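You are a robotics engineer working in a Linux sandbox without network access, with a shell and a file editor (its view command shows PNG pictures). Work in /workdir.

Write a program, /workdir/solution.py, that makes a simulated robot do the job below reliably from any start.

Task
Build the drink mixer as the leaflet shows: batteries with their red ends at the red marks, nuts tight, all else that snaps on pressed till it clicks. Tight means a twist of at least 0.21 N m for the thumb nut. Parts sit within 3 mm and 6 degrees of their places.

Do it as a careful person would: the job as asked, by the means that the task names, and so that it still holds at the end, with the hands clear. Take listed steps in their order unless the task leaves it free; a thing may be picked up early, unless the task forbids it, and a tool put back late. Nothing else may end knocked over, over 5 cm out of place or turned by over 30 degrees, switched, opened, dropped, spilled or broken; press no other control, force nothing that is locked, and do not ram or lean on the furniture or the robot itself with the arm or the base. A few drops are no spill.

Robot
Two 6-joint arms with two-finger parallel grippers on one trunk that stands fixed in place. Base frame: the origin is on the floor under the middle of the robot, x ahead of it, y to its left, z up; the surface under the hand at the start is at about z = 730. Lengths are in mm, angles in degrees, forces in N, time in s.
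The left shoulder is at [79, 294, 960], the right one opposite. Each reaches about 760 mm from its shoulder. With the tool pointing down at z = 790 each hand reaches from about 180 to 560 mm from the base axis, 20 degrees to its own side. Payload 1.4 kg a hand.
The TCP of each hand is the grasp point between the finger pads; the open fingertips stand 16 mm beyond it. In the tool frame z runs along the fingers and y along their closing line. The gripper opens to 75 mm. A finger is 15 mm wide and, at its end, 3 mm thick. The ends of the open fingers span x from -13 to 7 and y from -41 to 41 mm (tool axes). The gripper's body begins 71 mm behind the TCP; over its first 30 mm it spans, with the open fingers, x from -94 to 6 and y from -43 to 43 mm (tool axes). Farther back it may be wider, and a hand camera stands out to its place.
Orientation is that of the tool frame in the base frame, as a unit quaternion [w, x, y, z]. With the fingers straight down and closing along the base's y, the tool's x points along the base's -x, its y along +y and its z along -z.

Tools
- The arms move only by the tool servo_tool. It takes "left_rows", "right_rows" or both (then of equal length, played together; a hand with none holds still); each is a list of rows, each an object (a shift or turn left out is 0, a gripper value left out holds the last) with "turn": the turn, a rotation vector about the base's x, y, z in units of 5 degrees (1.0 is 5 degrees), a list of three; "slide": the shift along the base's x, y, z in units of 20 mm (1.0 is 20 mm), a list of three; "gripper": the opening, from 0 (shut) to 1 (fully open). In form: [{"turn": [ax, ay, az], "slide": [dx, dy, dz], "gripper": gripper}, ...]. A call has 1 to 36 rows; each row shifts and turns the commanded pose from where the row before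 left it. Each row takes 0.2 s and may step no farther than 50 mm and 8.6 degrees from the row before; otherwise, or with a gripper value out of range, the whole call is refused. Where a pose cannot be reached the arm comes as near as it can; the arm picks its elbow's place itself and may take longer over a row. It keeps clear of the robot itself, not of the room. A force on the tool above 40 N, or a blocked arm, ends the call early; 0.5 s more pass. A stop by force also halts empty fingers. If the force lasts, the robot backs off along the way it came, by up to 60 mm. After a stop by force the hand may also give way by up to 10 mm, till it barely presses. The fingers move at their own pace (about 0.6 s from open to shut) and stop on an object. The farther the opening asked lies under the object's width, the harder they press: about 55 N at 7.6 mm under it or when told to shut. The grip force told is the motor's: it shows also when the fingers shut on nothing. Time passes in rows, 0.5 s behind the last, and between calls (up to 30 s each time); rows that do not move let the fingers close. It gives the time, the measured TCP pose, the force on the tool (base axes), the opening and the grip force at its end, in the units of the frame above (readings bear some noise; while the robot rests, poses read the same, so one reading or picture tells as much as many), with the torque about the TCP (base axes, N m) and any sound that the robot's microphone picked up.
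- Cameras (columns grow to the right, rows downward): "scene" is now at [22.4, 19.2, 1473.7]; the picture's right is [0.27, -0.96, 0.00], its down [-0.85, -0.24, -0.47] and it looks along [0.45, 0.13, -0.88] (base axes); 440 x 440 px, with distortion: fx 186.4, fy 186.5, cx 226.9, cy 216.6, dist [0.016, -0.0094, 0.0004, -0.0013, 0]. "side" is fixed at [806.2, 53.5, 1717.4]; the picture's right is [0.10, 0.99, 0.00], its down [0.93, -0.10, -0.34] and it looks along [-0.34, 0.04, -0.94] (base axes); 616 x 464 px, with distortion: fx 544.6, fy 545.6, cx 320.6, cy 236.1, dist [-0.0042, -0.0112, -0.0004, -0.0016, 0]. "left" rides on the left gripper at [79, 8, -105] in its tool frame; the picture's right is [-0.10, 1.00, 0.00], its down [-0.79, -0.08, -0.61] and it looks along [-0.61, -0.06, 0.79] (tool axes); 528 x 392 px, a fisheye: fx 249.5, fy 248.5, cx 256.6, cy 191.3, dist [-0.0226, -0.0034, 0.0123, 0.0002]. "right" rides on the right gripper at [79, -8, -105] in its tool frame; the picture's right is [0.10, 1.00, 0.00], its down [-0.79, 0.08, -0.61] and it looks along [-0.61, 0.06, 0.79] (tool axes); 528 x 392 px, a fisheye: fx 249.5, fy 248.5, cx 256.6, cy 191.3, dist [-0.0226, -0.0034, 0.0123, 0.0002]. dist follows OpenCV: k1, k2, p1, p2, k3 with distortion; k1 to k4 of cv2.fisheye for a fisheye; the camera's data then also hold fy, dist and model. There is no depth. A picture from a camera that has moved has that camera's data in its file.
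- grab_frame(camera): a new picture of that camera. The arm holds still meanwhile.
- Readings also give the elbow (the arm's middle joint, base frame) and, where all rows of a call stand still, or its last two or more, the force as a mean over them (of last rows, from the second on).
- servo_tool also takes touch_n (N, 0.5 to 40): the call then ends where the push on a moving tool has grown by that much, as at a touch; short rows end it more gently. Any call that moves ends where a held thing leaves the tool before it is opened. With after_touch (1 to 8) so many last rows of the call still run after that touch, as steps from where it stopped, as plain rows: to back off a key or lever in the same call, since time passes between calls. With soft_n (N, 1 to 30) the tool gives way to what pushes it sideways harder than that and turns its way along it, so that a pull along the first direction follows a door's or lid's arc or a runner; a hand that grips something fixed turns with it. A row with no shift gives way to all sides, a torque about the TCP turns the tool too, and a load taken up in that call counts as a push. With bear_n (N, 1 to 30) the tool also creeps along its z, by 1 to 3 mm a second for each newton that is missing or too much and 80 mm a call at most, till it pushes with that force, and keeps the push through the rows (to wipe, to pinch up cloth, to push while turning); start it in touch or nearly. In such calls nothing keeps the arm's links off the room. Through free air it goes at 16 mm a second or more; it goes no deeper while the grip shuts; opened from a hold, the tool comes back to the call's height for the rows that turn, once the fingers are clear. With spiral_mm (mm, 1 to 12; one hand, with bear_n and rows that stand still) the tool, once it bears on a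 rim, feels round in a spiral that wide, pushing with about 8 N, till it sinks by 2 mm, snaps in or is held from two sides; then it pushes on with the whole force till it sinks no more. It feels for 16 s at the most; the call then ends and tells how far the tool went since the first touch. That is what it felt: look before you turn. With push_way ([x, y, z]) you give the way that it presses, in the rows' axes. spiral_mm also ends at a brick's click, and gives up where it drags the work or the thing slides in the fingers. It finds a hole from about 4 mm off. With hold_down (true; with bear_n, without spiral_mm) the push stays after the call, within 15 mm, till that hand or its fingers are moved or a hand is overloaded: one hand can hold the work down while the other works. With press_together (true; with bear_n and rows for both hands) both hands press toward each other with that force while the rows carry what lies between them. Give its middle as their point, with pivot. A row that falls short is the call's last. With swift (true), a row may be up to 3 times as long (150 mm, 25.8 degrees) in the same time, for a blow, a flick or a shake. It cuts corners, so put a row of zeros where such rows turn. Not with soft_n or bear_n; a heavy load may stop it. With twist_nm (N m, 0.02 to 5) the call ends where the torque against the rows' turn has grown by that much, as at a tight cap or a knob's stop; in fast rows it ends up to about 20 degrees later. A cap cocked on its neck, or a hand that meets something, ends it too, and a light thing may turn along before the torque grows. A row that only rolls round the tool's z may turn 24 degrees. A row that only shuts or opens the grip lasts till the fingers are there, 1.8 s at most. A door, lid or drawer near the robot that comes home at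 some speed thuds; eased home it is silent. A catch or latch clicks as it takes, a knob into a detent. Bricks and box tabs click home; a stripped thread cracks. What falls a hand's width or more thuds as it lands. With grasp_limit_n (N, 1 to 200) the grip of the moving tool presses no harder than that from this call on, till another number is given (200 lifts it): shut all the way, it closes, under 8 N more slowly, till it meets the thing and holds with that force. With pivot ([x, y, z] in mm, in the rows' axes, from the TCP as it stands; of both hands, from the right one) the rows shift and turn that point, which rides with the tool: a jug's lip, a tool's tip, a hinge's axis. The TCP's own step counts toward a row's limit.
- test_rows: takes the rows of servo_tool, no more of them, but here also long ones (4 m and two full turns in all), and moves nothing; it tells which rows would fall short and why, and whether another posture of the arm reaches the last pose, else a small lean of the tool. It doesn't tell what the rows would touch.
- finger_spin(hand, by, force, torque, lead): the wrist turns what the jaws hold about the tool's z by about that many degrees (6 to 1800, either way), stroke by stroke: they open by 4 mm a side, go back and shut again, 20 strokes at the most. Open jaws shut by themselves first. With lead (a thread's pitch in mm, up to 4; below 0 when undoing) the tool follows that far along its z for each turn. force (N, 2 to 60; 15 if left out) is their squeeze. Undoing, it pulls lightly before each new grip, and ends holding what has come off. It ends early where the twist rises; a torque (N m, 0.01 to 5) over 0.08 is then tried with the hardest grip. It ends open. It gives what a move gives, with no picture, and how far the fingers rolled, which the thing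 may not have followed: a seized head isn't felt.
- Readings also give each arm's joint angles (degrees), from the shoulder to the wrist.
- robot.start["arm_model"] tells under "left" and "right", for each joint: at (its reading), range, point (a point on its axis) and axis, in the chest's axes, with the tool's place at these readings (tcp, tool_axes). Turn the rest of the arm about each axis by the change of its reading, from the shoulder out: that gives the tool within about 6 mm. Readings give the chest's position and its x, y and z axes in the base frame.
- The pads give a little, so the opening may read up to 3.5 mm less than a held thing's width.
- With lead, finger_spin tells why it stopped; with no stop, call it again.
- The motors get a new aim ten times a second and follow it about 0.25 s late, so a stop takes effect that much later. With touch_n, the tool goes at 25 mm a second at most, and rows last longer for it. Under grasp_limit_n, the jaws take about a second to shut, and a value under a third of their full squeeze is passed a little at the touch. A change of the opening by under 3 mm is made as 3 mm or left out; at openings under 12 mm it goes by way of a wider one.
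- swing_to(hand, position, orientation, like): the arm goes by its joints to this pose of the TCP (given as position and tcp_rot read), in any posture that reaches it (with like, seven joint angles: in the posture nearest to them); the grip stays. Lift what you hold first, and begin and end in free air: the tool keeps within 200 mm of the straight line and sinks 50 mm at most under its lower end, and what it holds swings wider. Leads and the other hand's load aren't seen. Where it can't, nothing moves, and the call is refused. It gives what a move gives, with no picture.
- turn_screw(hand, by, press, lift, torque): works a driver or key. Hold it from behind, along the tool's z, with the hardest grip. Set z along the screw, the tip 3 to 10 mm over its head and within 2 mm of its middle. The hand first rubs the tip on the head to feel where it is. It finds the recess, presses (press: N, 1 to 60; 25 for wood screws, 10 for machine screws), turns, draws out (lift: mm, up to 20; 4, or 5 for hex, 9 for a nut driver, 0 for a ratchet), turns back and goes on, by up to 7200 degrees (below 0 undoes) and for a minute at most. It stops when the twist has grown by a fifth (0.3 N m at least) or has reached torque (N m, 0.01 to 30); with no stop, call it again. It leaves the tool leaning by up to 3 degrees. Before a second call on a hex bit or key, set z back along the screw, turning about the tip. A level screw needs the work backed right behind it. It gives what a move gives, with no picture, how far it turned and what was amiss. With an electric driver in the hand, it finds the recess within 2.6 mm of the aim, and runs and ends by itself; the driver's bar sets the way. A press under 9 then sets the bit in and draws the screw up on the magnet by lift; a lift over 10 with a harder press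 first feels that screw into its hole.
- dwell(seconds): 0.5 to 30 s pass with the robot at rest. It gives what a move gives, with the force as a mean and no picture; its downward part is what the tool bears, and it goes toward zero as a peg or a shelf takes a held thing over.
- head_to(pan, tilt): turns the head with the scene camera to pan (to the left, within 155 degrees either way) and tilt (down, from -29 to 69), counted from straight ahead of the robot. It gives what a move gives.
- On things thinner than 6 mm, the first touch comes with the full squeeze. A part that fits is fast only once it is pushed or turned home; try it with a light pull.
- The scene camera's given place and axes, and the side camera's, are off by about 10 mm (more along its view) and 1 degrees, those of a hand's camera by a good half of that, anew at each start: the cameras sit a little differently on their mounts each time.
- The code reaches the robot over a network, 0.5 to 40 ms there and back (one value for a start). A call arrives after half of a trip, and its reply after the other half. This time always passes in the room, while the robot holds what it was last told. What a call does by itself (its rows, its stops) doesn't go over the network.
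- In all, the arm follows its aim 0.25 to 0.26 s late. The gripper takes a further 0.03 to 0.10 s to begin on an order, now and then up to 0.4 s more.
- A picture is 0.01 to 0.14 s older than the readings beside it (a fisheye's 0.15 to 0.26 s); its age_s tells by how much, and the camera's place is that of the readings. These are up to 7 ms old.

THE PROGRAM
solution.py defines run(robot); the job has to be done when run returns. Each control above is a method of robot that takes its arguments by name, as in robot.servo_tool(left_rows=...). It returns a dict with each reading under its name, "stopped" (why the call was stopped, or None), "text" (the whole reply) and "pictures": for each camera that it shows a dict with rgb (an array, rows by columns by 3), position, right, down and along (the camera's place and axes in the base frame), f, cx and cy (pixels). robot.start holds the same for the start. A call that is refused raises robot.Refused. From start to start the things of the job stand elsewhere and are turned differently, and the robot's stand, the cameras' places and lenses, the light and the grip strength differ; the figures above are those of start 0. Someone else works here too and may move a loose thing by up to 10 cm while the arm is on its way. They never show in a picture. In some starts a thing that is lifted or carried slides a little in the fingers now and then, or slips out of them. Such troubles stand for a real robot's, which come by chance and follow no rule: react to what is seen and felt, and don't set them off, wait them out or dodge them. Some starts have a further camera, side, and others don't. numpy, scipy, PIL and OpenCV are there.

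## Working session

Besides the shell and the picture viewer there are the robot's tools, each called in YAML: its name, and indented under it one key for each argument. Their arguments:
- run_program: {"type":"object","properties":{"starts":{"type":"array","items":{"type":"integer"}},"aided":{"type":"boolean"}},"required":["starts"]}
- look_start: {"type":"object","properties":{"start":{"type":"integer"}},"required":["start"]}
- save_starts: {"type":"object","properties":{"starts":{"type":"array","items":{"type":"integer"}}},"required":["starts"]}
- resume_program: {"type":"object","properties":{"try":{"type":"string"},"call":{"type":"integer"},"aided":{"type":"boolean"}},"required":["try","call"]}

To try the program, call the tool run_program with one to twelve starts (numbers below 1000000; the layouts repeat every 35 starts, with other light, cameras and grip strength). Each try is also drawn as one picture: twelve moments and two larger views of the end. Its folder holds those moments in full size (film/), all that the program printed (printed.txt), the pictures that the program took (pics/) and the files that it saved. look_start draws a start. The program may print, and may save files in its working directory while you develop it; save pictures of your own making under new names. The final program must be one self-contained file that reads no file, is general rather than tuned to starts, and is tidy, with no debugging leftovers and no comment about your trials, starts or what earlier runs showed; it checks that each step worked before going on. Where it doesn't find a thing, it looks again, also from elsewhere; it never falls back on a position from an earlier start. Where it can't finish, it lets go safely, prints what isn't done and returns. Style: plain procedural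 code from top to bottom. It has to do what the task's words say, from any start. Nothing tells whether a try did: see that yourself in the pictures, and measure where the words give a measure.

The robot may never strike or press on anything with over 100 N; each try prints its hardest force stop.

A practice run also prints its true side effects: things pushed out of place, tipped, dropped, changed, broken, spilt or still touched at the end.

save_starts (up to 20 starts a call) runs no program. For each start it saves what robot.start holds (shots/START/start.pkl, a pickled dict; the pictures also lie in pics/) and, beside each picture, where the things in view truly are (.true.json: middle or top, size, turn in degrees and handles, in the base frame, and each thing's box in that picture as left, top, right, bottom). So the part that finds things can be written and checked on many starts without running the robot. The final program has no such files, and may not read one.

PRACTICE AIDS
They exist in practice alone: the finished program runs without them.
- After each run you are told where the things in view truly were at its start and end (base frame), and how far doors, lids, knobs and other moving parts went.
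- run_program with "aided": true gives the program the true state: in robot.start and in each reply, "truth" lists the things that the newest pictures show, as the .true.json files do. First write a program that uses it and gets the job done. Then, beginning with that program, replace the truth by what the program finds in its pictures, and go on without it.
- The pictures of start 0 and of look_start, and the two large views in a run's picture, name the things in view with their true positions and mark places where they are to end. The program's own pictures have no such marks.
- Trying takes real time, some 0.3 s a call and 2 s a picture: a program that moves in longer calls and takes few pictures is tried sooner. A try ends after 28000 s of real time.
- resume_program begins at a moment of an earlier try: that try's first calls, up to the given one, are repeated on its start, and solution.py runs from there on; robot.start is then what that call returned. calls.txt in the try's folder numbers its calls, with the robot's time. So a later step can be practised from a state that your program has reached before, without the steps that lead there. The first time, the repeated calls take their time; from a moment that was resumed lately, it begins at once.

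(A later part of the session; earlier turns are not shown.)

```bash
cd /workdir && cat src/80_planning.py
```

```text
# ---------------------------------------------------------------- choosing what to do

COMFORT = 34
RAKE_POINTS = {"dish": (4, 12, 17), "bridge": (-4, 0), "battery": (-18, -13), "cover": (0, 3), "ring": (-6, 0), "nut": (-5, 0), "knob": (-5,), "cap": (-9,)}
NUISANCE = {"whisk": 40, "beaker": 25, "sleeve": 1000, "tray": 1000, "peg": 1000}


def movable():
    return [thing for thing in loose() if thing["kind"] != "sleeve"]


def suspects(place, things):
    """Groups of the things near a place that may be what hinders the hand, the smallest first."""
    near = sorted(things, key=lambda thing: norm(thing["T"][:2, 3] - place[:2]))
    return [[]] + [[thing] for thing in near[:6]] + [near[:count] for count in (2, 4, 8) if count <= len(near)]


def merit(kind, way, *eases):
    """A chain of moves is about as good as its tightest one; a hold that has failed counts less."""
    return min(eases) + 0.4 * np.mean(eases) - 7 * state.failed.count((kind, way))


def best_ways(ways, count):
    """The easiest few ways of each hand."""
    return [way for hand in SIDE for way in sorted((way for way in ways if way[0] == hand), key=ways.get, reverse=True)[:count]]


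def free_spots(thing, base, keep_free):
    """Poses on the bare table with room for this part, the roomy and near ones first; tall parts keep away from the base."""
    kind = thing["kind"]
    free = state.bare & (state.clutter <= TABLE) & ~keep_free
    for other in all_but(thing):
        free &= ~footprint(other, 0)
    distance = cv2.distanceTransform(free.astype(np.uint8), cv2.DIST_L2, 5) * CELL
    rests = [yawed(yaw) for yaw in (range(0, 180, 45) if kind in OBLONG else [0]) if kind != "battery"]
    rests += [yawed(yaw) @ RESTS[kind][-1] for yaw in range(0, 360, 45) if tilt_of(thing["T"]) > 45]
    spots = [shifted(rest, place) for place in lattice(range(230, 530, 35), range(-455, 456, 35), [TABLE]) for rest in rests]
    rooms = [distance[cells(apply(T, LOADS[kind]))].min() for T in spots]
    busy = apply(base, lattice((-86, -4, 104), [0], [0]))
    costs = [0.05 * norm(T[:3, 3] - thing["T"][:3, 3]) + 0.05 * norm(T[:2, 3] - [340, 0]) - min(space, 40)
             + 0.006 * MIDDLES[kind][2] * max(0, 210 - norm(busy - T[:3, 3]).min()) for T, space in zip(spots, rooms)]
    return [spots[k] for k in np.argsort(costs) if rooms[k] > 14]


def plan_move(thing, picks, base, keep_free):
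    """The best way to a spot from which the part can later go to its seat: merit, way, and the spot as it is put there."""
    kind, maps = thing["kind"], room(thing)
    later, at_seat = {}, room(the_base(), *movable(), thing, also=[{"kind": "base", "T": base}])
    for seat in free_seats(kind):
        for way, result in ways_to(kind, base @ seat, at_seat, seat=True).items():
            later[way] = max(result, later.get(way, result))
    best = (-99, None, None)
    for tried, T in enumerate(free_spots(thing, base, keep_free)):
        if best[0] > min(1.4 * best_ease(later), 1.4 * best_ease(picks) + 5, 45) - tried / 8:
            break
        puts = ways_to(kind, T, maps, best_ways(picks, 3))
        again = ways_to(kind, T, maps, best_ways(later, 4)) if puts else {}
        then = max((min(again[way][0], later[way][0]) for way in again), default=-20)
        if puts and not again and kind != "battery":
            then += best_ease(ways_to(kind, T, maps, [way for way in later if HOLDS[kind][way[1]]["tilt"] > 40])) / 2
        for way, (ease_there, turn) in puts.items():
            score = merit(kind, way, min(picks[way][0], ease_there) + 5, then)
            if score > best[0]:
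                best = (score, way, T @ yawed(turn))
    return best


def stances(thing, toward):
    """Where and how the shut fingertips can take a part along: a bonus, their place, and their tilt, roll and turn.
    Round parts are pressed behind their middle, lest they tip; a battery is rolled under a finger's flat side, or hooked."""
    kind = thing["kind"]
    middle, skin = apply(thing["T"], MIDDLES[kind]), apply(grounded(kind, thing["T"]), SKINS[kind])
    rolls, level = kind == "battery", skin[:, 2].max() - {"battery": 8, "dish": 6, "bridge": 6}.get(kind, 3)
    for tilt, roll, turn in lattice((15, 35, 45, 52, 58, 63, 68)[3 * rolls:], (90, -90, 60, -60, 0)[:5 - 3 * rolls], (0, 12, -12)):
        for rank, near in enumerate(RAKE_POINTS[kind]):
            yield 8 * (abs(roll) == 90 and kind != "bridge") - 3 * rank, np.r_[(middle + toward * near)[:2], level], tilt, roll, turn
    for tilt, roll, turn in lattice((25, 35, 45, 52), [0], (0, 12, -12, 24, -24)) if rolls else []:
        behind = ((skin - middle) @ toward).min() - 9 - tilt / 6
        yield 0, np.r_[(middle + toward * behind)[:2], TABLE + 2], tilt, roll, turn


def plan_rake(thing, maps):
    """The best way to draw a part toward the robot with the fingertips: its merit, the hand, the tool's pose and the pull."""
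    kind = thing["kind"]
    if kind not in RAKE_POINTS:
        return None
    middle, rolls = apply(thing["T"], MIDDLES[kind]), kind == "battery"
    hand = min(SIDE, key=lambda hand: reach(hand, middle))
    heading = bearing(hand, middle)
    toward = -rot([0, 0, heading])[:, 0]
    pulls = [rot([0, 0, turn]) @ toward * length for length in ((40,) if rolls else (90, 60, 35)) for turn in (0, 30, -30, 60, -60)[:5 - 2 * rolls]]
    pulls = [pull for pull in pulls if all(maps[2][footprint(thing, 0, drawn(thing, pull * share))].max() < TABLE + 9 for share in (0.35, 0.7, 1))]
    gains = [np.clip(best_ease(ways_to(kind, drawn(thing, pull), maps)), 0, 30) + 0.1 * pull @ toward for pull in pulls]
    order, options = np.argsort(gains)[::-1], []
    for bonus, point, tilt, roll, turn in stances(thing, toward):
        T = fingertips_at(point, pointing(heading + turn, tilt, roll))
        there = ease(hand, T, 0, maps, 30)
        k = next((k for k in order if there >= 0 and min(ease(hand, shifted(T, pulls[k] * share), 0, maps, 30, True) for share in (0.5, 1)) >= 0), None)
        if k is not None:
            options.append((there + gains[k] + bonus, hand, T, pulls[k]))
    return max(options, key=lambda option: option[0], default=None)


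def move_away(thing, base, keep_free, depth=0):
    """Puts a part where it is out of the way and handy; else draws it nearer, or first moves what hinders either."""
    kind, front = thing["kind"], shifted(thing["T"], [-100, 0, 0])
    groups = suspects(thing["T"][:3, 3] - [50, 0, 0], [other for other in movable() if other is not thing and depth < 2])
    for raking, least in ((False, 14), (True, 55), (False, 6), (True, 0), (False, 0)):
        for hindering in groups:
            maps = room(thing, *hindering)
            picks = {} if raking else ways_to(kind, thing["T"], maps)
            drawing = raking and plan_rake(thing, maps)
            if (drawing[0] if drawing else best_ease(picks)) < least:
                continue
            if hindering:
                return move_away(hindering[0], base, keep_free | footprint(thing, 70) | footprint(thing, 70, front), depth + 1)
            if drawing:
                trace("RAKE", kind, thing["T"][:2, 3], drawing[1], "tilt %d" % tilt_of(drawing[2] @ pose(R=DOWN)), drawing[3], "ease %d" % drawing[0])  #D
                return rake(drawing[1], thing, *drawing[2:])
            return relocate(thing, picks, *plan_move(thing, picks, base, keep_free)[1:])
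    raise Trouble(f"the {kind} cannot be reached")


def relocate(thing, picks, way, T):
    if way is None:
        raise Trouble(f"no room to put the {thing['kind']} down")
    trace("MOVE", thing["kind"], thing["T"][:2, 3], "to", T[:2, 3], way, "tilt", HOLDS[thing["kind"]][way[1]]["tilt"], "ease %d" % picks[way][0])  #D
    state.failed.append((thing["kind"], way))
    pick(way[0], thing, way[1], picks[way][1])
    set_down(way[0], T)
    state.failed.pop()
    thing["moves"] = thing.get("moves", 0) + 1


def strain(base):
    """How awkward it is to work on the base at this pose."""
    near, far = np.sort([[reach(hand, place) for place in apply(base, lattice((-86, -4, 104), [0], [0]))] for hand in SIDE], 0)
    return 0.5 * (near - 470).clip(0).sum() + 0.12 * (far - 540).clip(0).sum()


def best_ease(ways):
    return max(ways.values(), default=[-50])[0]


def access(thing, maps):
    """How well the hands get at a part, from 0 to 60."""
    picking = 4.3 * best_ease(ways_to(thing["kind"], thing["T"], maps))
    return 60 if picking >= 60 else min(60, max(picking, (plan_rake(thing, maps) or [0])[0]))


def cramp(base, far):
    """How much the things that stay where they are hinder the work low on the base at this pose, and how much the mixer shields far parts."""
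    there = [{"kind": "base", "T": base}]
    maps = room(the_base(), *movable(), also=there)
    cost = sum(2 * max(0, 26 - best_ease(ways_to(kind, base @ seat, maps, seat=True))) for kind in ("battery", "knob") for seat in LEAFLET[kind].seats)
    there += [{"kind": kind, "T": base @ LEAFLET[kind].seats[0]} for kind in ("bridge", "motor")]
    maps, covered = room(the_base(), *movable(), also=there), sweep(base)
    return cost + sum(2 * (unshielded - access(thing, maps)) for thing, unshielded in far if not lies_on(thing, covered))


def sweep(goal):
    """The table that the base slides over on its way to this pose."""
    base = the_base()
    covered = footprint(base, 16, goal)
    for share in (0.2, 0.4, 0.6, 0.8):
        covered |= footprint(base, 8, between(base["T"], goal, share))
    return covered & ~footprint(base, 0)


def lies_on(thing, covered):
    return covered[cells(apply(thing["T"], LOADS[thing["kind"]]))].any()


def in_the_way(covered):
    return [thing for thing in state.things[1:] if lies_on(thing, covered)]


def drag_ways(goal, grips, maps):
    """Those of the grips that stay in reach and clear all the way to the goal."""
    for share in (1, 0.66, 0.33):
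        there = ways_to("base", between(the_base()["T"], goal, share), maps, list(grips))
        grips = {way: min(grips[way], there[way]) for way in there}
    return grips


def plan_base():
    """Where the base is best worked on, if not where it stands."""
    base, maps = the_base(), room(the_base(), *movable())
    grips = ways_to("base", base["T"], room(*movable()))
    grips = {way: grips[way] for way in best_ways(grips, 8)}
    goals = [yawed(yaw_of(base["T"]) + turn, base["T"][:3, 3] + shift) for turn in (0, -12, 12, -24, 24, -40, 40, -60, 60)
             for shift in lattice(range(0, -261, -20), range(-120, 121, 20), [0])]
    costs = [strain(T) + 25 + 0.05 * norm(gap(base["T"], T)[0]) + 0.4 * norm(gap(base["T"], T)[1]) for T in goals]
    far = [(thing, access(thing, maps)) for thing in movable() if min(reach(hand, thing["T"][:3, 3]) for hand in SIDE) > 580]
    least, best = strain(base["T"]) + cramp(base["T"], far), None
    for k in np.argsort(costs):
        if costs[k] >= least or not grips:
            break
        covered = sweep(goals[k])
        cost = costs[k] + sum(NUISANCE.get(thing["kind"], 15) for thing in in_the_way(covered))
        if cost < least and (covered & (state.clutter > TABLE + 40)).sum() < 40:
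            cost += 3 * max(0, 26 - best_ease(drag_ways(goals[k], grips, maps)))
            cost += cramp(goals[k], far) if cost < least else 0
            if cost < least:
                least, best = cost, goals[k]
    trace("BASE", base["T"][:2, 3], "%.0f" % yaw_of(base["T"]), "strain %d" % strain(base["T"]), "cost %d" % least, best is not None and (best[:2, 3], int(yaw_of(best))))  #D
    return best


def place_base():
    """One move toward having the base where the hands reach all over it; what lies in its way is put aside first."""
    base = the_base()
    if "goal" not in base:
        base["goal"] = plan_base()
    if base["goal"] is None or norm(np.concatenate(gap(base["T"], base["goal"]))) < 20:
        return True
    covered, box = sweep(base["goal"]), apply(between(base["T"], base["goal"], 0.5), [-86, 0, 0])
    if in_the_way(covered):
        move_away(min(in_the_way(covered), key=lambda thing: thing["T"][0, 3]), base["goal"], covered)
        return False
    for least in (18, 0):
        for hindering in suspects(box - [60, 0, 0], movable()):
            ways = drag_ways(base["goal"], ways_to("base", base["T"], room(*hindering)), room(base, *hindering))
            if best_ease(ways) >= least:
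                if hindering:
                    move_away(hindering[0], base["goal"], covered | footprint(hindering[0], 70))
                else:
                    drag_base(*max(ways, key=lambda way: merit("base", way, ways[way][0])))
                return False
    return True


def clear_seats(kind):
    """Moves a loose part that keeps the hand from a seat. Tells whether there was one."""
    base = the_base()
    for seat in free_seats(kind):
        T = base["T"] @ seat
        now = best_ease(ways_to(kind, T, room(), seat=True))
        for hindering in suspects(T[:3, 3], [thing for thing in movable() if thing.get("moves", 0) < 2])[1:] if now < 24 else []:
            if best_ease(ways_to(kind, T, room(*hindering), seat=True)) > now + 5:
                move_away(max(hindering, key=lambda thing: MIDDLES[thing["kind"]][2]), base["T"], footprint(base, 70))
                return True
    return False


def fetch_shielded():
    """Moves a part that the mixer, once it has grown, would shield from the hands. Tells whether there was one."""
    base = the_base()["T"]
    grown = [{"kind": kind, "T": base @ seat} for kind in ("beaker", "sleeve", "bridge", "motor") for seat in LEAFLET[kind].seats]
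    now, later = room(*movable()), room(*movable(), also=grown)
    for thing in movable():
        if thing["kind"] != "beaker" and not thing.get("moves") and access(thing, later) < access(thing, now) - 5:
            trace("SHIELDED", thing["kind"], access(thing, later), access(thing, now))  #D
            move_away(thing, base, footprint(the_base(), 30))
            return True
    return False


def check_seated(kind):
    """Takes a close look at a part that was found lying in a seat. Tells whether there was one."""
    for thing, seat in itertools.product(loose(kind), free_seats(kind)):
        off = inv(the_base()["T"] @ seat) @ thing["T"]
        ways = norm(off[:3, 3]) < 10 and tilt_of(off) < 12 and not thing.get("checked") and ways_to(kind, thing["T"], room(thing), seat=True)
        if ways:
            hand, n = max(ways, key=ways.get)
            work_with(hand, HOLDS[kind][n]["width"] + LEAFLET[kind].spare)
            travel(hand, raised(thing["T"] @ yawed(ways[hand, n][1]) @ HOLDS[kind][n]["G"], 30))
            finish(hand, thing, seat, False)
            return True
    return False


def fit_next(kind):
    """One move toward having all parts of this kind on the base. Tells whether they all are."""
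    if not free_seats(kind):
        return True
    if not loose(kind):
        raise Trouble(f"no {kind} is to be seen")
    if check_seated(kind) or clear_seats(kind) or (kind == "beaker" and fetch_shielded()):
        return False
    base, nowhere, jobs, reachable = the_base()["T"], np.zeros(MAP_SIZE, bool), [], []
    for thing in loose(kind):
        maps = room(thing)
        picks = ways_to(kind, thing["T"], maps)
        reachable.append((best_ease(picks) - 10 * thing.get("moves", 0), thing))
        for seat in free_seats(kind):
            for way, (ease_there, turn) in ways_to(kind, base @ seat, maps, list(picks), True).items():
                jobs.append((merit(kind, way, picks[way][0], ease_there), thing, picks, way, seat, turn))
    score, thing, picks, way, seat, turn = max(jobs, key=lambda job: job[0], default=[-99] + [None] * 5)
    if thing is None or (best_ease(picks) < 14 and not thing.get("moves") and kind != "sleeve"):
        thing = thing or max(reachable, key=lambda pair: pair[0])[1]
        if thing.get("moves", 0) > 2:
            raise Trouble(f"the {kind} cannot be brought to its place")
        move_away(thing, base, nowhere)
        return False
    if score < COMFORT and thing.get("moves", 0) < 2:
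        better, *move = plan_move(thing, picks, base, nowhere)
        if better > score + {"sleeve": 10, "whisk": 16}.get(kind, 4) + 6 * thing.get("moves", 0):
            relocate(thing, picks, *move)
            return False
    trace("JOB", kind, thing["T"][:2, 3], seat[:2, 3], way, "tilt", HOLDS[kind][way[1]]["tilt"], picks[way][1], turn, "merit %d" % score)  #D
    state.failed.append((kind, way))
    pick(way[0], thing, way[1], picks[way][1])
    mount(way[0], thing, seat, turn)
    if "seat" in thing:
        state.failed.pop()
    return not free_seats(kind)


def fit_nuts():
    """One move toward having both nuts on and tight. Tells whether they are."""
    slack = [nut for nut in mounted("nut") if not nut.get("tight")]
    if slack:
        tighten(slack[0])
    else:
        fit_next("nut")
    return sum(bool(nut.get("tight")) for nut in mounted("nut")) == 2


def free_the_hands():
    """Puts down what is held, or lets go of it where it is if it does not come away, and takes the hands up."""
    hand, thing = state.hand, state.held
    if thing and (thing["kind"] == "base" or thing["snags"] > 1 or not is_holding(hand)):
        release(hand, 8)
    elif thing:
        thing["snags"] += 1
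        back_out(hand)
        way = (hand, next(n for n, grip in enumerate(HOLDS[thing["kind"]]) if grip is thing["grip"]))
        _, way, T = plan_move(thing, {way: (30, 0)}, the_base()["T"], np.zeros(MAP_SIZE, bool))
        if way is None:
            raise Trouble(f"no room to put the {thing['kind']} down")
        set_down(hand, T)
    for hand in SIDE:
        back_out(hand)


def persevere(step, *args):
    """Repeats a step till it is done; after any trouble the hands are freed and the table is looked over anew."""
    troubles, unsure = 0, not state.things
    for _ in range(40):
        try:
            if unsure:
                free_the_hands()
                take_stock(look_around())
                unsure = False
            checkpoint_now()  #D
            if step(*args):
                return True
        except (Trouble, ValueError, state.robot.Refused) as trouble:
            print("Trouble:", trouble)
            trace_trouble(trouble)  #D
            troubles, unsure = troubles + 1, True
            if troubles > 12:
                break
    return False
```

```bash
cd /workdir && grep -h "tight" runs/04[01]_start*/trace.txt | cut -c1-200 | head -60; cat dev/t.sh; ls runs | tail -20
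```

```text
1201   not tight [ 0. 16. 18.]
1220   tight [ 0. 16. 27. 33. 37. 44. 51.]
1488   tight [ 0. 18. 21. 24. 30. 37. 49. 41.]
1316   not tight [ 0. 15. 22. 30. 29. 41. 42. 41. 41. 29. 24. 22.  7. 27. 39. 43.]
1348   tight [ 0. 26. 41. 41. 34. 28. 31. 14.  4.  7. 27. 52. 62.]
1608   tight [ 0.  9. 13. 19. 23. 24. 46. 38.]
1262   tight [ 0. 16. 22. 27. 33. 28. 39. 38. 50.]
1487   tight [ 0. 15. 16. 16.  4. 21. 24. 25. 32. 32. 34. 39. 51.]
1126   tight [ 0. 21. 31. 33. 46. 60.]
1348   tight [ 0. 14. 19. 21. 31. 33. 46. 51.]
1335   tight [ 0. 14. 22. 23. 29. 33. 33. 29. 23. 17.  7.  4. 24. 35. 45. 51.]
1580   not tight [ 0. 14. 14. 19. 25. 27. 28. 32. 35. 29.]
1610   tight [ 0. 26. 30. 25. 19. 17.  7.  1. 22. 35. 48. 49.]
1138   tight [ 0. 16. 22. 20. 23. 27. 38. 45. 49.]
1363   tight [ 0. 14. 26. 32. 29. 46. 51.]
1217   tight [ 0. 20. 23. 27. 25. 35. 41. 49.]
1509   tight [ 0. 14. 18. 23. 23. 21. 20. 22.  6.  2. 20. 28. 39. 44. 45.]
1289   tight [ 0. 20. 18. 24. 37. 38. 45. 50.]
1573   tight [ 0. 14. 20. 23. 27. 27. 29. 42. 39. 51.]
1841   tight [ 0. 11. 15. 21. 23. 27. 37. 44. 49.]
2580   not tight [ 0. 11. 14.]
2601   tight [ 0. 19. 26. 32. 33. 45. 41.]
1227   tight [ 0. 13. 22. 27. 32. 30. 29. 23. 14.  6.  8. 25. 38. 45. 53.]
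1546   tight [ 0. 13. 21. 23. 31. 37. 42. 49.]
1374   tight [ 0. 17. 25. 28. 34. 43. 49.]
1634   not tight [ 0.  8. 21. 19. 23. 28. 36. 24. 20. 20. 20. 15.  2.  1.  5.  3.]
1645 TROUBLE the nut is off its post @ fit_nuts tighten
1768   tight [ 0. 28. 46. 56.]
1395   tight [ 0. 17. 22. 24. 32. 35. 36. 33. 24. 15.  2. 20. 33. 40. 50.]
1604   tight [ 0. 16. 22. 28. 32. 33. 42. 47.]
1124   tight [ 0. 13. 22. 28. 36. 40. 48.]
1330   tight [ 0. 17. 31. 36. 38. 45. 53.]
1170   tight [ 0. 19. 20. 28. 36. 39. 47.]
1344   tight [ 0. 15. 25. 31. 40. 43. 50.]
1446   tight [ 0. 15. 23. 27. 32. 36. 44. 54.]
1631   tight [ 0. 17. 21. 29. 37. 48. 47.]
1278   tight [ 0. 19. 30. 37. 39. 44. 46.]
1545   tight [ 0. 15. 22. 23. 19. 15.  4.  0. 20. 20. 33. 23. 41. 49.]
1157   tight [ 0. 20. 26. 30. 36. 43. 47.]
1364   not tight [ 0. 14. 21.]
1382   tight [ 0. 14. 24. 28. 33. 46. 51.]
#!/bin/bash
# t.sh RUN first last
awk -v a=$2 -v b=$3 '$1>=a && $1<=b' /workdir/runs/$1/trace.txt | grep -v found | cut -c1-${4:-140}
039_start237
039_start238
040_start250
040_start252
040_start253
040_start255
040_start256
040_start259
040_start260
040_start266
040_start273
041_start262
041_start263
041_start265
041_start268
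041_start269
041_start270
041_start271
041_start274
041_start275
```

```bash
cd /workdir && cat dev/hooks.py; sed -n 1,200p src/65_holds.py
```

```text
import pickle, os, time, glob, traceback
np.set_printoptions(precision=1,suppress=True,linewidth=220)
DEV=SimpleNamespace(out=None,log=None,shots=[],resume={},stop=None,probe=(),t0=time.time(),troubles=0,most=3)
class Stop(BaseException): pass
class Rec:
    def __init__(s,robot,n=0): s.r=robot; s.start=robot.start; s.Refused=robot.Refused; s.n=n
    def __getattr__(s,n):
        def f(**k):
            r=getattr(s.r,n)(**k); s.n+=1
            x=' | '.join(l for l in r['text'].split('\n') if l.startswith(('heard','stopped')) or 'out of reach' in l)
            if x: trace('   !',x[:170])
            if n=='servo_tool':
                if DEV.log is None: DEV.log=open('servo.txt','w',buffering=1)
                for h in SIDE:
                    rows=k.get(h+'_rows')
                    if rows: print(s.n,h[0],len(rows),20*np.sum([x.get('slide',[0,0,0]) for x in rows],0),5*np.sum([x.get('turn',[0,0,0]) for x in rows],0),'->',np.array(r[h+'_position']),np.array(r[h+'_joint angles']),np.array(r[h+'_wrist_force']),r[h+'_gripper_width'],'%.1f'%r['t'],file=DEV.log)
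            if r.get('truth'): DEV.truth=r['truth']
            return r
        return f
def trace(*a):
    if DEV.out is None: DEV.out=open('trace.txt','w',buffering=1)
    print(getattr(state.robot,'n',0),*a,file=DEV.out)
def part_at(hand,seat):
    T=inv(the_base()['T'])@tool(hand)@inv(state.held['G']); s,t=gap(seat,T)
    return '%s %s F%s'%(s,t,np.array(state.reply[hand+'_wrist_force']))
def slim(v): return {k:x for k,x in v.items() if k not in('colour','field','depth',*PAINTS)}
def flush_shots():
    for s in DEV.shots:
        os.makedirs('looks',exist_ok=True); pickle.dump((s[0],s[1],[dict(t) for t in state.things]),open('looks/%04d.pkl'%s[0],'wb'))
    DEV.shots=[]
_look=look
def look(hand):
    flush_shots(); v=_look(hand); DEV.shots.append((state.robot.n,slim(v))); return v
_take_stock=take_stock
def take_stock(views):
    flush_shots(); os.makedirs('ck',exist_ok=True); pickle.dump([slim(v) for v in views],open('ck/views%04d.pkl'%state.robot.n,'wb')); _take_stock(views)
def checkpoint_now():
    flush_shots(); d={k:v for k,v in vars(state).items() if k!='robot'}; d['reply']=dict(d['reply'],pictures={})
    os.makedirs('ck',exist_ok=True); pickle.dump(d,open('ck/%04d.pkl'%state.robot.n,'wb')); trace('CK %ds cpu %ds'%(time.time()-DEV.t0,time.process_time()))
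    if DEV.stop and DEV.stop(): raise Stop
def trace_trouble(t):
    flush_shots(); trace('TROUBLE',t,'@',*[f.name for f in traceback.extract_tb(t.__traceback__)[1:]]); DEV.troubles+=1
    if DEV.troubles>DEV.most: raise Stop
def rel_truth(*names):
    r=state.robot.grab_frame(camera='side' if 'side' in state.robot.start['pictures'] else 'scene'); tr=r.get('truth')
    if not tr: return
    tr=tr['things'] if isinstance(tr,dict) else tr
    b=[t for t in tr if t['name']=='mixer base'][0]; B=yawed(b['yaw'],[*b['centre'][:2],730])
    trace('  truth',[(t['name'],apply(inv(B),t['centre']).round(1).tolist(),t['tilt']) for t in tr if any(n in t['name'] for n in names) and norm(np.array(t['centre'][:2])-b['centre'][:2])<135])
def resume(robot,fn):
    vars(state).update(pickle.load(open(fn,'rb'))); state.robot=Rec(robot,int(os.path.basename(fn)[:4])); note(robot.start); state.aim=dict(state.read)
def run(robot):
    try:
        if DEV.resume: resume(robot,DEV.resume)
        else: begin(Rec(robot))
        build()
    except Stop: print('stopped for a look')
    finally: flush_shots(); trace('END %ds cpu %ds'%(time.time()-DEV.t0,time.process_time()))
# ---------------------------------------------------------------- ways to hold and to seat the parts

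ANY_TURN = range(0, 360, 15)
TILTS = (-40, -30, -20, -10, 0, 10, 20, 28, 35, 42, 48, 52)


def hold(point, width, depth, tilt, heading=0, frame=np.eye(3), seats=True, past=9):
    """A way to hold a part: the tool's pose in the part's frame. The fingers reach so deep below the point or, from the side, so far past it."""
    R = pointing(0, tilt)
    outline = np.array([(6, 0, -60), (6, 0, 16), (-7, 0, 16), (-19, 0, 0), (-38, 0, -22)]) @ R.T
    level = outline[:, 2].min() + depth
    cuts = [a + (b - a) * (level - a[2]) / (b[2] - a[2]) for a, b in zip(outline, outline[1:]) if (a[2] - level) * (b[2] - level) < 0]
    pinch = (cuts[0] + cuts[-1]) / 2 @ R if tilt < 60 else np.array([-1.5, 0, 16 - past])
    R = frame @ pointing(heading, tilt)
    return {"G": pose(point - R @ pinch, R), "pinch": pinch, "width": width, "tilt": abs(tilt), "seats": seats}


HOLDS = {
    "base": [hold((-86, y, 37), 58, 7, tilt, heading) for y in (-30, 0, 30) for tilt in TILTS[3:] for heading in (90, -90)],
    "battery": [hold((0, 0, -0.3), 13.7, 4, tilt, heading, LYING.T) for heading in (0, 180) for tilt in (-42, -32, -22, -10, 0, 10, 22, 32, 42, 48, 52)]
               + [hold((0, 0, 0), 49, 4, tilt, heading, LYING.T, False) for heading in (90, -90) for tilt in TILTS],
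    "knob": [hold((0, 0, 8), 20.8, 5, tilt) for tilt in TILTS] + [hold((0, 0, 10), 20.8, 3.5, 55), hold((7, 0, 8), 20.8, 5, -38, seats=False)],
    "cover": [hold((0, 0, 14), width, 5, tilt, heading) for width, heading in ((11.2, 90), (42, 0)) for tilt in TILTS],
    "dish": [hold((0, y, 9), 2, 3.5, tilt) for y in (-29.2, 29.2) for tilt in (*TILTS[3:], 54)],
    "beaker": [hold((0, 0, 84), 58, 5, tilt) for tilt in (*TILTS, 57, 63, 69, 75, 80)],
    "sleeve": [hold((0, 0, z), 17.4, 12, tilt) for z in (75, 95) for tilt in (*TILTS[3:], 57, 63, 69, 75, 81)]
              + [hold((0, 0, 85), 17.4, 12, tilt, seats=False, past=4.5) for tilt in (63, 72, 81)],
    "bridge": [hold((x, 0, 7), 43.6, 5, tilt) for x in (-30, 0, 30) for tilt in TILTS]
              + [hold((x, 0, 9), 56.5, 3.5, tilt, 90, seats=False) for x in (-39.5, 39.5) for tilt in TILTS[4:]],
    "ring": [hold((0, 0, 4.8), 21.2, 3.3, tilt) for tilt in TILTS],
    "nut": [hold((0, 0, 8), 27.2, 5, tilt) for tilt in TILTS] + [hold((7, 0, 8), 27.2, 5, -38, seats=False)],
    "whisk": [hold((0, 0, 106), 28.6, 4, tilt) for tilt in (*TILTS, 57, 63, 69, 75)]
             + [hold((-7.5, 0, 100.7), 20, 4, 0, heading, LYING.T, False) for heading in (90, -90)],
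    "motor": [hold((0, 0, 28), 39.2, 8, tilt) for tilt in TILTS] + [hold((0, 0, 34), 39.2, 5, tilt) for tilt in (57, 62)],
    "cap": [hold((0, 0, 20), 47.8, 8, tilt) for tilt in TILTS] + [hold((0, 0, 24), 47.8, 5, 57), hold((-3, 0, 26), 47.8, 3.5, 61)],
}
TURNS = {"base": (0,), "battery": (0,), "cover": (0, 180), "bridge": (0, 180)}
PICK_LIFT = {"sleeve": 90, "motor": 50, "cap": 50}
HOVER = 22
ROOM_TO_OPEN = 14


def fitting(places, entry, steepest=75, snaps=False, spare=8, R=np.eye(3)):
    """How a part goes on: its seats on the base, how far above them it meets its guide, the most the
    fingers may tilt, whether it snaps, and how much wider the fingers may open there."""
    return SimpleNamespace(seats=[pose(place, R) for place in places], entry=entry, steepest=steepest, snaps=snaps, spare=spare)


LEAFLET = {
    "battery": fitting([(-86, y, 31) for y in SLOTS], 16.5, 32, True, 3.5, LYING),
    "knob": fitting([(-26, -50, 24.5)], 8.5, 35, True),
    "cover": fitting([(-86, 0, 38)], 5, 35, True, 10),
    "dish": fitting([(50, 0, 24)], 4),
    "beaker": fitting([(50, 0, 29)], 7.5),
    "sleeve": fitting([(-4, 0, 24), (104, 0, 24)], 146, 48),
    "bridge": fitting([(50, 0, 138)], 32),
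    "ring": fitting([(-4, 0, 150), (104, 0, 150)], 20),
    "nut": fitting([(-4, 0, 166), (104, 0, 166)], 4),
    "whisk": fitting([(50, 0, 50)], 100),
    "motor": fitting([(50, 0, 150)], 12, 28, True),
    "cap": fitting([(50, 0, 162)], 28, 28, True),
}


def ease(hand, T, width, maps, lift, seat=False):
    """How comfortably the hand comes straight down to this pose; below 0 if it cannot. A seat has room for the fingertips."""
    if reach(hand, T[:3, 3]) > 790:
        return -1
    postures = [joints(hand, T)]
    if joint_slack(hand, postures[0]) < 2:
        return -1
    postures.append(joints(hand, raised(T, lift)))
    slack = min(joint_slack(hand, q) for q in postures)
    if slack < 2:
        return -1
    postures += [joints(hand, raised(T, up)) for up in np.arange(20, lift - 10, 25)]
    tips, rest = 22, 22
    for q in postures:
        tips, rest = np.minimum((tips, rest), clearances(hand, q, width, maps))
        if (tips < 0 and not seat) or rest < 2:
            return -1
    tilt = tilt_of(T @ pose(R=DOWN))
    space = min(rest, 15) - 2 * max(7 - rest, 0) + 0.8 * min(tips, 7) + 0.6 * min(slack, 16)
    space -= 7 * (not seat and margin_of(maps, apply(T, SIGHT)) < 0)
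    return max(12 + space - 0.1 * tilt - 0.1 * max(tilt - 30, 0) - 25 * min(abs(T[2, 1]), 0.2), 0)


def lift_at(kind, T):
    """How far straight up a part is taken from this pose to be free, also of a guide that it sits on."""
    seats = [the_base()["T"] @ seat for seat in LEAFLET[kind].seats] if kind in LEAFLET else []
    guides = [seat[2, 3] + LEAFLET[kind].entry + HOVER - T[2, 3] for seat in seats if norm(gap(seat, T)[0][:2]) < 9 and T[2, 3] > seat[2, 3] - 9]
    return max([PICK_LIFT.get(kind, 45)] + guides)


def ways_to(kind, T, maps, among=None, seat=False):
    """For each hand and hold that can reach a part at this pose: the ease, and the best turn about the part's axis."""
    lift, spare = (LEAFLET[kind].entry + HOVER, LEAFLET[kind].spare) if seat else (lift_at(kind, T), ROOM_TO_OPEN)
    T, ways = grounded(kind, T), {}
    for hand, n in [(hand, n) for hand in SIDE for n in range(len(HOLDS[kind]))] if among is None else among:
        grip = HOLDS[kind][n]
        if not seat or (grip["seats"] and grip["tilt"] <= LEAFLET[kind].steepest):
            widths = [min(grip["width"] + spare, 75)] + [grip["width"]] * (kind == "battery" and not seat)
            level = [turn for turn in TURNS.get(kind, ANY_TURN) if abs((T @ yawed(turn) @ grip["G"])[2, 1]) < 0.3]
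            best = max(((min(ease(hand, T @ yawed(turn) @ grip["G"], width, maps, lift, seat) for width in widths), turn) for turn in level), default=[-1])
            if best[0] >= 0:
                ways[hand, n] = best
    return ways
```

```bash
cd /workdir && grep -n "tight" runs/041_start265/trace.txt; awk '$1>=1598 && $1<=1640' runs/041_start265/servo.txt | cut -c1-200; dev/t.sh 041_start265 1500 1790 160
```

```text
377:1374   tight [ 0. 17. 25. 28. 34. 43. 49.]
422:1634   not tight [ 0.  8. 21. 19. 23. 28. 36. 24. 20. 20. 20. 15.  2.  1.  5.  3.]
423:1645 TROUBLE the nut is off its post @ fit_nuts tighten
462:1768   tight [ 0. 28. 46. 56.]
1598 l 2 [-0.3  0.3 -1.3] [ 0.1  0.2 -0. ] -> [472.8  44.8 910.7] [ 34.5  45.6   0.   56.2  67.7 111.   62.2] [ 1.6 -0.1  0.4] 37.3 2245.0
1599 l 2 [ 0.9 -0.4  2.2] [-0.1 -0.1 -0. ] -> [473.8  43.5 914.9] [ 34.5  45.8   0.   54.9  68.6 111.   62.2] [-6.4  5.3 -1.3] 37.3 2245.9
1600 l 2 [ 0.1  0.5 -1.3] [ 0.1  0.1 -0. ] -> [474.1  43.9 915.2] [ 34.4  45.8   0.   54.9  68.5 111.   62.2] [-0.7 -0.4 -0.2] 37.3 2246.9
1601 l 2 [ 0.   0.3 -1.6] [ 0.1  0.1 -0.1] -> [474.   44.5 912.7] [ 34.4  45.8   0.   55.4  68.1 111.   62.2] [-0.1 -0.2  0. ] 37.3 2247.8
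1602 l 2 [0 0 0] [0 0 0] -> [473.2  45.3 912.5] [ 34.5  45.9   0.   55.2  68.6 111.2  62.2] [-2.6  1.8 -0.4] 26.1 2248.9
1603 l 1 [ 0.  0. -3.] [0. 0. 0.] -> [473.2  45.2 912.6] [ 34.5  45.8   0.   55.4  68.4 111.2  62.2] [ 2.9 -2.7  3.2] 26.1 2249.6
1604 l 24 [6.  2.7 3.5] [   5.8    1.5 -119.5] -> [473.6  46.7 913.1] [ 34.1  41.2   0.   63.8  58.3 107.6  42.2] [ 0.9 -0.5 -0.5] 25.7 2252.1
1605 l 1 [1.1 0.6 5.1] [-0.2 -1.  -2.5] -> [473.9  47.5 912.9] [ 34.   40.3   0.   65.4  56.6 107.5  41. ] [-1.9  1.2 -0.5] 25.7 2252.8
1606 l 2 [0 0 0] [0 0 0] -> [473.7  47.3 913.2] [ 34.1  40.2   0.   65.4  56.7 107.5  41. ] [ 0.8 -1.8 -0.2] 25.7 2253.7
1607 l 1 [1.1 0.7 5.2] [-0.2 -1.1 -2.4] -> [474.3  48.4 913.4] [ 33.9  39.5   0.   66.8  55.1 107.1  39.1] [-3.5  2.8 -4.3] 25.7 2254.4
1608 l 2 [0 0 0] [0 0 0] -> [473.9  47.2 913.2] [ 34.1  39.4   0.   66.9  55.1 107.2  39. ] [ 2.3 -2.6  0.4] 25.7 2255.3
1609 l 1 [1.1 0.6 5.2] [-0.2 -1.1 -2.4] -> [474.4  48.1 914. ] [ 34.   38.3   0.   68.8  53.  106.9  36.9] [-2.1 -0.5 -4.2] 25.7 2256.1
1610 l 2 [0 0 0] [0 0 0] -> [474.4  48.1 914.1] [ 34.   38.3   0.   68.8  53.  106.9  36.8] [ 1.9 -2.3 -3.7] 25.7 2257.0
1611 l 1 [1.  0.7 5.3] [-0.2 -1.1 -2.4] -> [474.5  49.1 914.9] [ 33.9  37.    0.   71.   50.7 106.   33.9] [ 8.1 -8.1 -2.4] 25.7 2257.7
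1612 l 2 [0 0 0] [0 0 0] -> [474.4  48.7 914.5] [ 33.9  37.1   0.   71.   50.7 106.1  33.8] [ 3.5 -3.6 -4.2] 25.7 2258.6
1613 l 1 [0.9 0.7 5.3] [-0.3 -1.1 -2.5] -> [474.4  49.1 914.9] [ 33.8  36.3   0.   72.2  49.3 105.7  32. ] [ 2.9 -4.9 -5.1] 25.7 2259.3
1614 l 2 [0 0 0] [0 0 0] -> [474.4  49.1 914.7] [ 33.8  36.4   0.   72.2  49.3 105.6  31.9] [ 4.1 -3.1 -4.6] 25.7 2260.2
1615 l 1 [0.8 0.7 5.4] [-0.3 -1.1 -2.5] -> [474.3  49.2 915.4] [ 33.7  35.3   0.   74.   47.2 104.7  29.3] [ 5.7 -6.3 -6.5] 25.7 2261.0
1616 l 2 [0 0 0] [0 0 0] -> [474.4  49.3 915. ] [ 33.7  35.3   0.   74.   47.2 104.7  29.2] [ 3.6 -3.4 -7. ] 25.7 2261.9
1617 l 1 [0.7 0.7 5.4] [-0.3 -1.1 -2.5] -> [472.3  49.9 915.8] [ 33.6  34.1   0.   75.9  45.7 103.4  26.5] [  8.1 -10.9  -7.5] 26.1 2262.7
1618 l 2 [0 0 0] [0 0 0] -> [471.3  49.8 915.4] [ 33.6  34.    0.   76.2  45.5 103.2  26. ] [ 2.8 -4.2 -8.7] 26.1 2263.6
1619 l 1 [0.4 0.9 5.4] [-0.3 -1.  -2.5] -> [467.1  50.3 916.2] [ 33.5  32.9   0.   77.8  44.7 101.6  23.2] [ 7.8 -9.8 -7.4] 26.1 2264.4
1620 l 2 [0 0 0] [0 0 0] -> [466.7  50.9 915.4] [ 33.5  32.9   0.   77.9  44.6 101.6  23. ] [ 1.9 -5.5 -9.5] 26.1 2265.4
1621 l 1 [0.1 1.2 5.4] [-0.4 -1.  -2.5] -> [462.4  52.4 915.9] [ 33.4  31.7   0.   79.7  43.8 100.4  20.3] [ 3.4 -6.7 -9.4] 26.1 2266.1
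1622 l 2 [0 0 0] [0 0 0] -> [462.3  52.4 915.5] [ 33.4  31.7   0.   79.7  43.8 100.4  20.3] [  2.4  -6.8 -10.9] 26.1 2267.0
1623 l 1 [-0.1  1.5  5.4] [-0.4 -1.  -2.6] -> [458.5  55.6 915.9] [33.1 30.7  0.  81.2 43.3 99.  17.6] [  1.4  -4.7 -10.6] 26.1 2267.7
1624 l 2 [0 0 0] [0 0 0] -> [458.4  55.7 915.6] [33.1 30.7  0.  81.2 43.3 99.1 17.5] [  1.2  -3.9 -11. ] 26.1 2268.6
1625 l 1 [-0.2  1.8  5.4] [-0.4 -0.9 -2.6] -> [454.7  60.2 915.4] [32.6 29.7  0.  82.7 42.9 97.4 14.4] [ -3.7  -2.8 -12.7] 26.1 2269.4
1626 l 2 [0 0 0] [0 0 0] -> [454.7  60.2 915.5] [32.6 29.6  0.  82.7 42.9 97.5 14.4] [ -0.2  -5.2 -12.1] 26.1 2270.3
1627 l 1 [-0.2  2.2  5.4] [-0.4 -0.9 -2.6] -> [450.9  66.4 916.5] [31.9 28.3  0.  84.6 42.4 95.7 11.1] [  2.2  -6.8 -11.9] 26.1 2271.0
1628 l 2 [0 0 0] [0 0 0] -> [450.5  66.6 916.1] [31.9 28.3  0.  84.6 42.5 95.7 10.9] [ -0.3  -4.  -13.8] 26.1 2271.9
1629 l 1 [-0.3  2.6  5.4] [-0.5 -0.8 -2.7] -> [447.8  70.9 917.3] [31.2 27.5  0.  85.4 42.8 93.9  8.1] [  0.   -4.5 -15.4] 26.1 2272.6
1630 l 2 [0 0 0] [0 0 0] -> [447.7  71.  917. ] [31.2 27.5  0.  85.4 42.8 94.   8.2] [  1.3  -3.5 -14.2] 26.1 2273.6
1631 l 1 [-0.2  2.9  5.4] [-0.5 -0.8 -2.7] -> [445.6  75.2 919.1] [30.3 26.3  0.  86.7 42.4 91.8  5.7] [ -0.7  -3.2 -15. ] 26.1 2274.3
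1632 l 2 [0 0 0] [0 0 0] -> [445.6  75.3 919. ] [30.3 26.3  0.  86.7 42.4 91.8  5.8] [  0.5  -3.  -16. ] 26.1 2275.2
1633 l 1 [-0.2  3.1  5.5] [-0.5 -0.7 -2.8] -> [443.8  80.1 920.6] [29.4 25.6  0.  87.3 42.6 89.6  2.7] [ -4.2   0.2 -16.6] 26.1 2275.9
1634 l 2 [0 0 0] [0 0 0] -> [443.8  80.3 920.5] [29.4 25.6  0.  87.4 42.6 89.7  2.7] [ -0.2  -2.7 -16.6] 26.1 2276.8
1635 l 7 [-35.8  12.7 -72.9] [ 7.4 13.  -0.1] -> [436.6  74.4 912.8] [30.7 26.2  0.  88.  42.5 90.1  3. ] [-1.3 -3.3 -3.1] 26.4 2278.7
1636 l 2 [-7.2 -5.9 -7.7] [ 0.7  0.9 -0.8] -> [436.1  73.3 912.4] [30.8 26.3  0.  88.  42.5 90.2  3. ] [ 0.8 -0.6  1.5] 26.1 2279.7
1637 l 2 [0 0 0] [0 0 0] -> [436.1  73.4 912.5] [30.8 26.3  0.  88.  42.6 90.2  3. ] [-0.9  0.   0. ] 37.3 2281.0
1638 l 12 [ 37.9 -29.3   1.1] [ 0.7 -2.3 57.6] -> [475.3  45.4 916.2] [ 34.3  45.3   0.   55.4  68.1 111.   62.3] [ 4.7 -2.1  1.1] 37.3 2284.0
1639 l 2 [-1.4 -1.3 -2.7] [ 0.3  0.4 -0.3] -> [473.9  44.2 912.8] [ 34.4  45.8   0.   55.3  68.3 111.   62.5] [-0.8  1.1 -1.3] 37.3 2284.9
1640 l 2 [ 0.  -0.2  0.6] [-0.  -0.  -0.2] -> [473.6  43.8 913.1] [ 34.6  45.8   0.   55.2  68.3 111.1  62.3] [-2.   0.9 -0.2] 37.3 2285.8
1506   stroke 7 120 [-1.6 -0.6 -1.9] 163.09429858135977 [0.04, 0.07, 0.1]
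1510   base [ 0.2 -0.3 -0.1] [ 0.   0.1 -0.1] m 0.57
1515   stroke 8 119 [-1.7 -0.6 -0.4] 162.6784538883449 [-0.1, -0.16, 0.06]
1523   stroke 9 120 [-0.4 -1.3 -0.5] 162.26419737569174 [-0.04, -0.13, 0.05]
1532   stroke 10 119 [ 0.1 -1.4 -1.5] 161.84763721745344 [-0.06, 0.19, 0.1]
1540   stroke 11 119 [-0.1 -0.8 -1.3] 161.43350907774445 [0.17, 0.45, 0.03]
1544   base [ 0.6  0.2 -1. ] [-0.  -0.  -0.1] m 0.57
1550   stroke 12 119 [ 0.8 -1.2 -2.5] 161.01944895192733 [-0.02, -0.03, 0.06]
1557   stroke 13 119 [ 0.1 -1.3 -0.2] 160.60473402041995 [0.08, 0.37, 0.05]
1565   stroke 14 119 [ 2.8 -1.5  0. ] 160.19028471334406 [-0.11, -0.05, 0.09]
1572   stroke 15 120 [ 0.5 -1.  -0.2] 159.77584147974102 [0.09, -0.28, 0.06]
1576   base [ 1.   0.4 -2.5] [ 0.   0.1 -0.1] m 0.51
1585   stroke 16 120 [ 2.5 -1.5  0.8] 159.36028494020908 [-0.01, -0.52, 0.01]
1593   stroke 17 119 [ 1.8 -1.6 -0.1] 159.0 [-0.08, -0.47, 0.1]
1604    ! stopped in row 5 (left hand): the torque grew by the amount asked; the commanded pose is now the measured one
1604   stroke 18 19 [ 0.1 -0.1  1.7] 159.0 [0.27, 0.27, -0.06]
1634   not tight [ 0.  8. 21. 19. 23. 28. 36. 24. 20. 20. 20. 15.  2.  1.  5.  3.]
1645 TROUBLE the nut is off its post @ fit_nuts tighten
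1697 CK 2422s cpu 256s
1697 TROUBLE no nut is to be seen @ fit_nuts fit_next
1749 CK 2501s cpu 278s
1754   base [ 1.1 -0.   0.2] [-0.1 -0.6 -0.2] m 0.54
1754   SITS nut [-0.4 -0.5 -0. ] [-0.   0.1  0. ] m 0.25 0.30 c 0.52
1754 CK 2512s cpu 280s
1754 TIGHTEN left 10 165 -15
1757   base [-0.5  0.5 -0.3] [ 0.1 -0.1  0.3] m 0.54
1762    ! stopped in row 2 (left hand): the torque grew by the amount asked; the commanded pose is now the measured one
1762   stroke 0 0 [-0.2 -0.7 -0.4] 166.0 [0.0, 0.05, -0.05]
1768   tight [ 0. 28. 46. 56.]
1769 CK 2527s cpu 281s
1769 JOB whisk [351.2 108.6] [50.  0.] ('right', 7) tilt 28 345 165 merit 48
1775   fit whisk [-1.   1.2 -0.5] [ 0.  -0.1  0.2] m 0.62 c 0.67 v 1
1779   fit whisk [0.1 0.2 0.7] [ 0.1 -0.2  0.3] m 0.53 c 0.71 v 2
1788   fit whisk [0.1 0.  0.2] [-0.  -0.2  0.1] m 0.48 c 0.57 v 3
1789   shut whisk [-0.1 -0.3 -0.4] [-0.1 -0.2 -0.2] w 28.4
1790   in hand [-0.2 -0.8  0. ] [-0.4  0.  -0. ] m 0.48
```

```bash
cd /workdir && cat src/10_geometry.py; grep -n "def true_flange" -A32 src/30_calibrate.py
```

```text
# ---------------------------------------------------------------- geometry

TABLE = 730.0
UP = np.array([0.0, 0.0, 1.0])
DOWN = np.diag([-1.0, 1.0, -1.0])
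SIDE = {"left": 1, "right": -1}
OTHER = {"left": "right", "right": "left"}
JOINT_LOW = np.array([-148.0, -88, 22, -88, 2, -118])
JOINT_HIGH = np.array([173.0, 118, 175, 88, 178, 118])
UPPER_ARM, FOREARM = 264.0, np.hypot(245, 60)
STIFFNESS = np.array([80.0, 80, 80, 10, 10, 10])


def norm(v):
    return np.linalg.norm(v, axis=-1)


def unit(v):
    return v / (norm(v)[..., None] + 1e-12)


def wrap(angle, period=360):
    return (angle + period / 2) % period - period / 2


def rot(vector):
    """The rotation matrix of a rotation vector in degrees."""
    return cv2.Rodrigues(np.radians(np.array(vector, float)))[0]


def rotvec(R):
    return np.degrees(cv2.Rodrigues(np.ascontiguousarray(R[:3, :3]))[0].ravel())


def pose(place=(0, 0, 0), R=np.eye(3)):
    T = np.eye(4)
    T[:3, :3], T[:3, 3] = R, place
    return T


def step_pose(six):
    return pose(six[:3], rot(six[3:]))


def yawed(yaw, place=(0, 0, 0)):
    return pose(place, rot([0, 0, yaw]))


def yaw_of(T):
    return np.degrees(np.arctan2(T[1, 0], T[0, 0]))


def tilt_of(T):
    return np.degrees(np.arccos(np.clip(T[2, 2], -1, 1)))


def inv(T):
    return pose(-T[:3, :3].T @ T[:3, 3], T[:3, :3].T)


def apply(T, points):
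    return np.asarray(points) @ T[:3, :3].T + T[:3, 3]


def shifted(T, by):
    return pose(T[:3, 3] + by, T[:3, :3])


def raised(T, by):
    return shifted(T, UP * by)


def gap(A, B):
    """The shift and the turn, in base axes, that lead from pose A to pose B."""
    return B[:3, 3] - A[:3, 3], rotvec(B[:3, :3] @ A[:3, :3].T)


def between(A, B, share):
    shift, turn = gap(A, B)
    return pose(A[:3, 3] + shift * share, rot(turn * share) @ A[:3, :3])


def pointing(heading, tilt, roll=0):
    """Tool axes: fingers down, tilted up toward the heading, then rolled about themselves."""
    return rot([0, 0, heading]) @ rot([0, -tilt, 0]) @ rot([0, 0, roll]) @ DOWN


def bearing(hand, place):
    """The heading from a hand's shoulder to a place."""
    return np.degrees(np.arctan2(place[1] - 300 * SIDE[hand], place[0] - 60))


def reach(hand, place):
    return np.hypot(place[1] - 300 * SIDE[hand], place[0] - 60)


def forward(hand, q):
    """The tool's pose at these joint angles, and each joint's place and axis."""
    s = SIDE[hand]
    T = pose([60, 300 * s, 960])
    links = ([0, 0, 0], [20, 0, 0], [0, 0, 264], [245, 0, 60], [0, 0, -74], [0, 0, 0])
    axes = np.array([[0, 0, -s], [0, 1, 0], [0, 1, 0], [0, 1, 0], [s, 0, 0], [0, 0, s]], float)
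    places, directions = [], []
    for link, axis, angle in zip(links, axes, q - np.array([0, 0, 90, 90, 90, 0])):
        T = T @ pose(link, rot(axis * angle))
        places.append(T[:3, 3])
        directions.append(T[:3, :3] @ axis)
    return T @ pose([-44, 0, -166.3], DOWN), np.array(places), np.array(directions)


def inverse(hand, T):
    """The joint angles for a tool pose; beyond its reach the arm comes out straight."""
    s = SIDE[hand]
    wrist = T[:3, 3] - T[:3, :3] @ [44, 0, 166.3] - [60, 300 * s, 960]
    heading = math.atan2(wrist[1], wrist[0])
    M = rot([0, 0, -math.degrees(heading)]) @ T[:3, :3] @ DOWN
    pitch, sway, roll = math.atan2(M[0, 2], M[2, 2]), math.asin(max(-1, min(1, -M[1, 2]))), math.atan2(M[1, 0], M[1, 1])
    out = math.hypot(wrist[0], wrist[1]) + 74 * math.sin(pitch) - 20
    up = wrist[2] + 74 * math.cos(pitch)
    bend = math.acos(max(-1, min(1, (out ** 2 + up ** 2 - UPPER_ARM ** 2 - FOREARM ** 2) / (2 * UPPER_ARM * FOREARM))))
    shoulder = math.atan2(out, up) - math.atan2(FOREARM * math.sin(bend), UPPER_ARM + FOREARM * math.cos(bend))
    elbow = bend + math.atan2(60, 245)
    return np.degrees([-s * heading, shoulder, elbow, pitch + math.pi - shoulder - elbow, math.pi / 2 + s * sway, s * roll])


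def joint_room(q):
    return min((q - JOINT_LOW).min(), (JOINT_HIGH - q).min())


def project(view, points):
    """The pixels at which a hand camera sees these points."""
    p = (np.asarray(points) - view["T"][:3, 3]) @ view["T"][:3, :3]
    r = np.hypot(p[..., 0], p[..., 1]) + 1e-9
    angle = np.arctan2(r, p[..., 2])
    a2, k = np.minimum(angle * angle, 2.0), view["dist"]
    scale = angle * (1 + a2 * (k[0] + a2 * (k[1] + a2 * (k[2] + a2 * k[3])))) / r
    return p[..., :2] * scale[..., None] * view["focal"] + view["centre"]


def lens_rays(view, pixels):
    """The directions, in the camera's axes, in which these pixels look."""
    p = (np.asarray(pixels, float) - view["centre"]) / view["focal"]
    r = norm(p) + 1e-9
    angle, k = r, view["dist"]
    for _ in range(6):
        a2 = angle * angle
        angle = r / (1 + a2 * (k[0] + a2 * (k[1] + a2 * (k[2] + a2 * k[3]))))
    return np.concatenate([p * (np.sin(angle) / r)[..., None], np.cos(angle)[..., None]], -1)


def sample(image, pixels):
    flat = np.asarray(pixels, np.float32).reshape(-1, 2)
    grid = np.resize(flat, (len(flat) // 1024 + 1, 1024, 2))
    values = cv2.remap(image, grid, None, cv2.INTER_LINEAR)
    return values.reshape(-1, *image.shape[2:])[:len(flat)].reshape(*pixels.shape[:-1], *image.shape[2:])
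26:def true_flange(hand, read, errors, play):
27-    """Where the gripper truly is when the readings give this pose."""
28-    q = inverse(hand, read)
29-    return foot_pose(hand, errors) @ forward(hand, q + joint_errors(hand, q, errors, play))[0] @ step_pose(errors[18:])
30-
31-
32-def read_flange(hand, true, errors, play):
33-    """The reading at which the gripper truly has this pose."""
34-    q = inverse(hand, inv(foot_pose(hand, errors)) @ true @ inv(step_pose(errors[18:])))
35-    first = q - joint_errors(hand, q, errors, play)
36-    return forward(hand, q - joint_errors(hand, first, errors, play))[0]
37-
38-
39-def matched_rays(views):
40-    """Pairs of pictures and the rays, in each camera's axes, to the features that both show."""
41-    sift = cv2.SIFT_create(1000, contrastThreshold=0.015, enable_precise_upscale=True)
42-    found = []
43-    for view in views:
44-        grey = cv2.cvtColor(view["rgb"], cv2.COLOR_RGB2GRAY)
45-        spots, marks = sift.detectAndCompute(grey, cv2.erode(view["clear"].astype(np.uint8), np.ones((9, 9))))
46-        found.append((lens_rays(view, [spot.pt for spot in spots]), np.sqrt(marks / marks.sum(1, keepdims=True))))
47-    pairs = []
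48-    for i, (rays_i, marks_i) in enumerate(found):
49-        for j, (rays_j, marks_j) in enumerate(found[:i]):
50-            unlike = 1 - marks_i @ marks_j.T
51-            best, back = unlike.argmin(1), unlike.argmin(0)
52-            rows = np.arange(len(best))
53-            least = unlike[rows, best]
54-            unlike[rows, best] = 1
55-            keep = rows[(back[best] == rows) & (least < 0.5 * unlike.min(1)) & (least < 0.08)]
56-            pairs += [np.r_[i, j, rays_i[k], rays_j[best[k]]] for k in keep]
57-    return np.array(pairs)
58-
```

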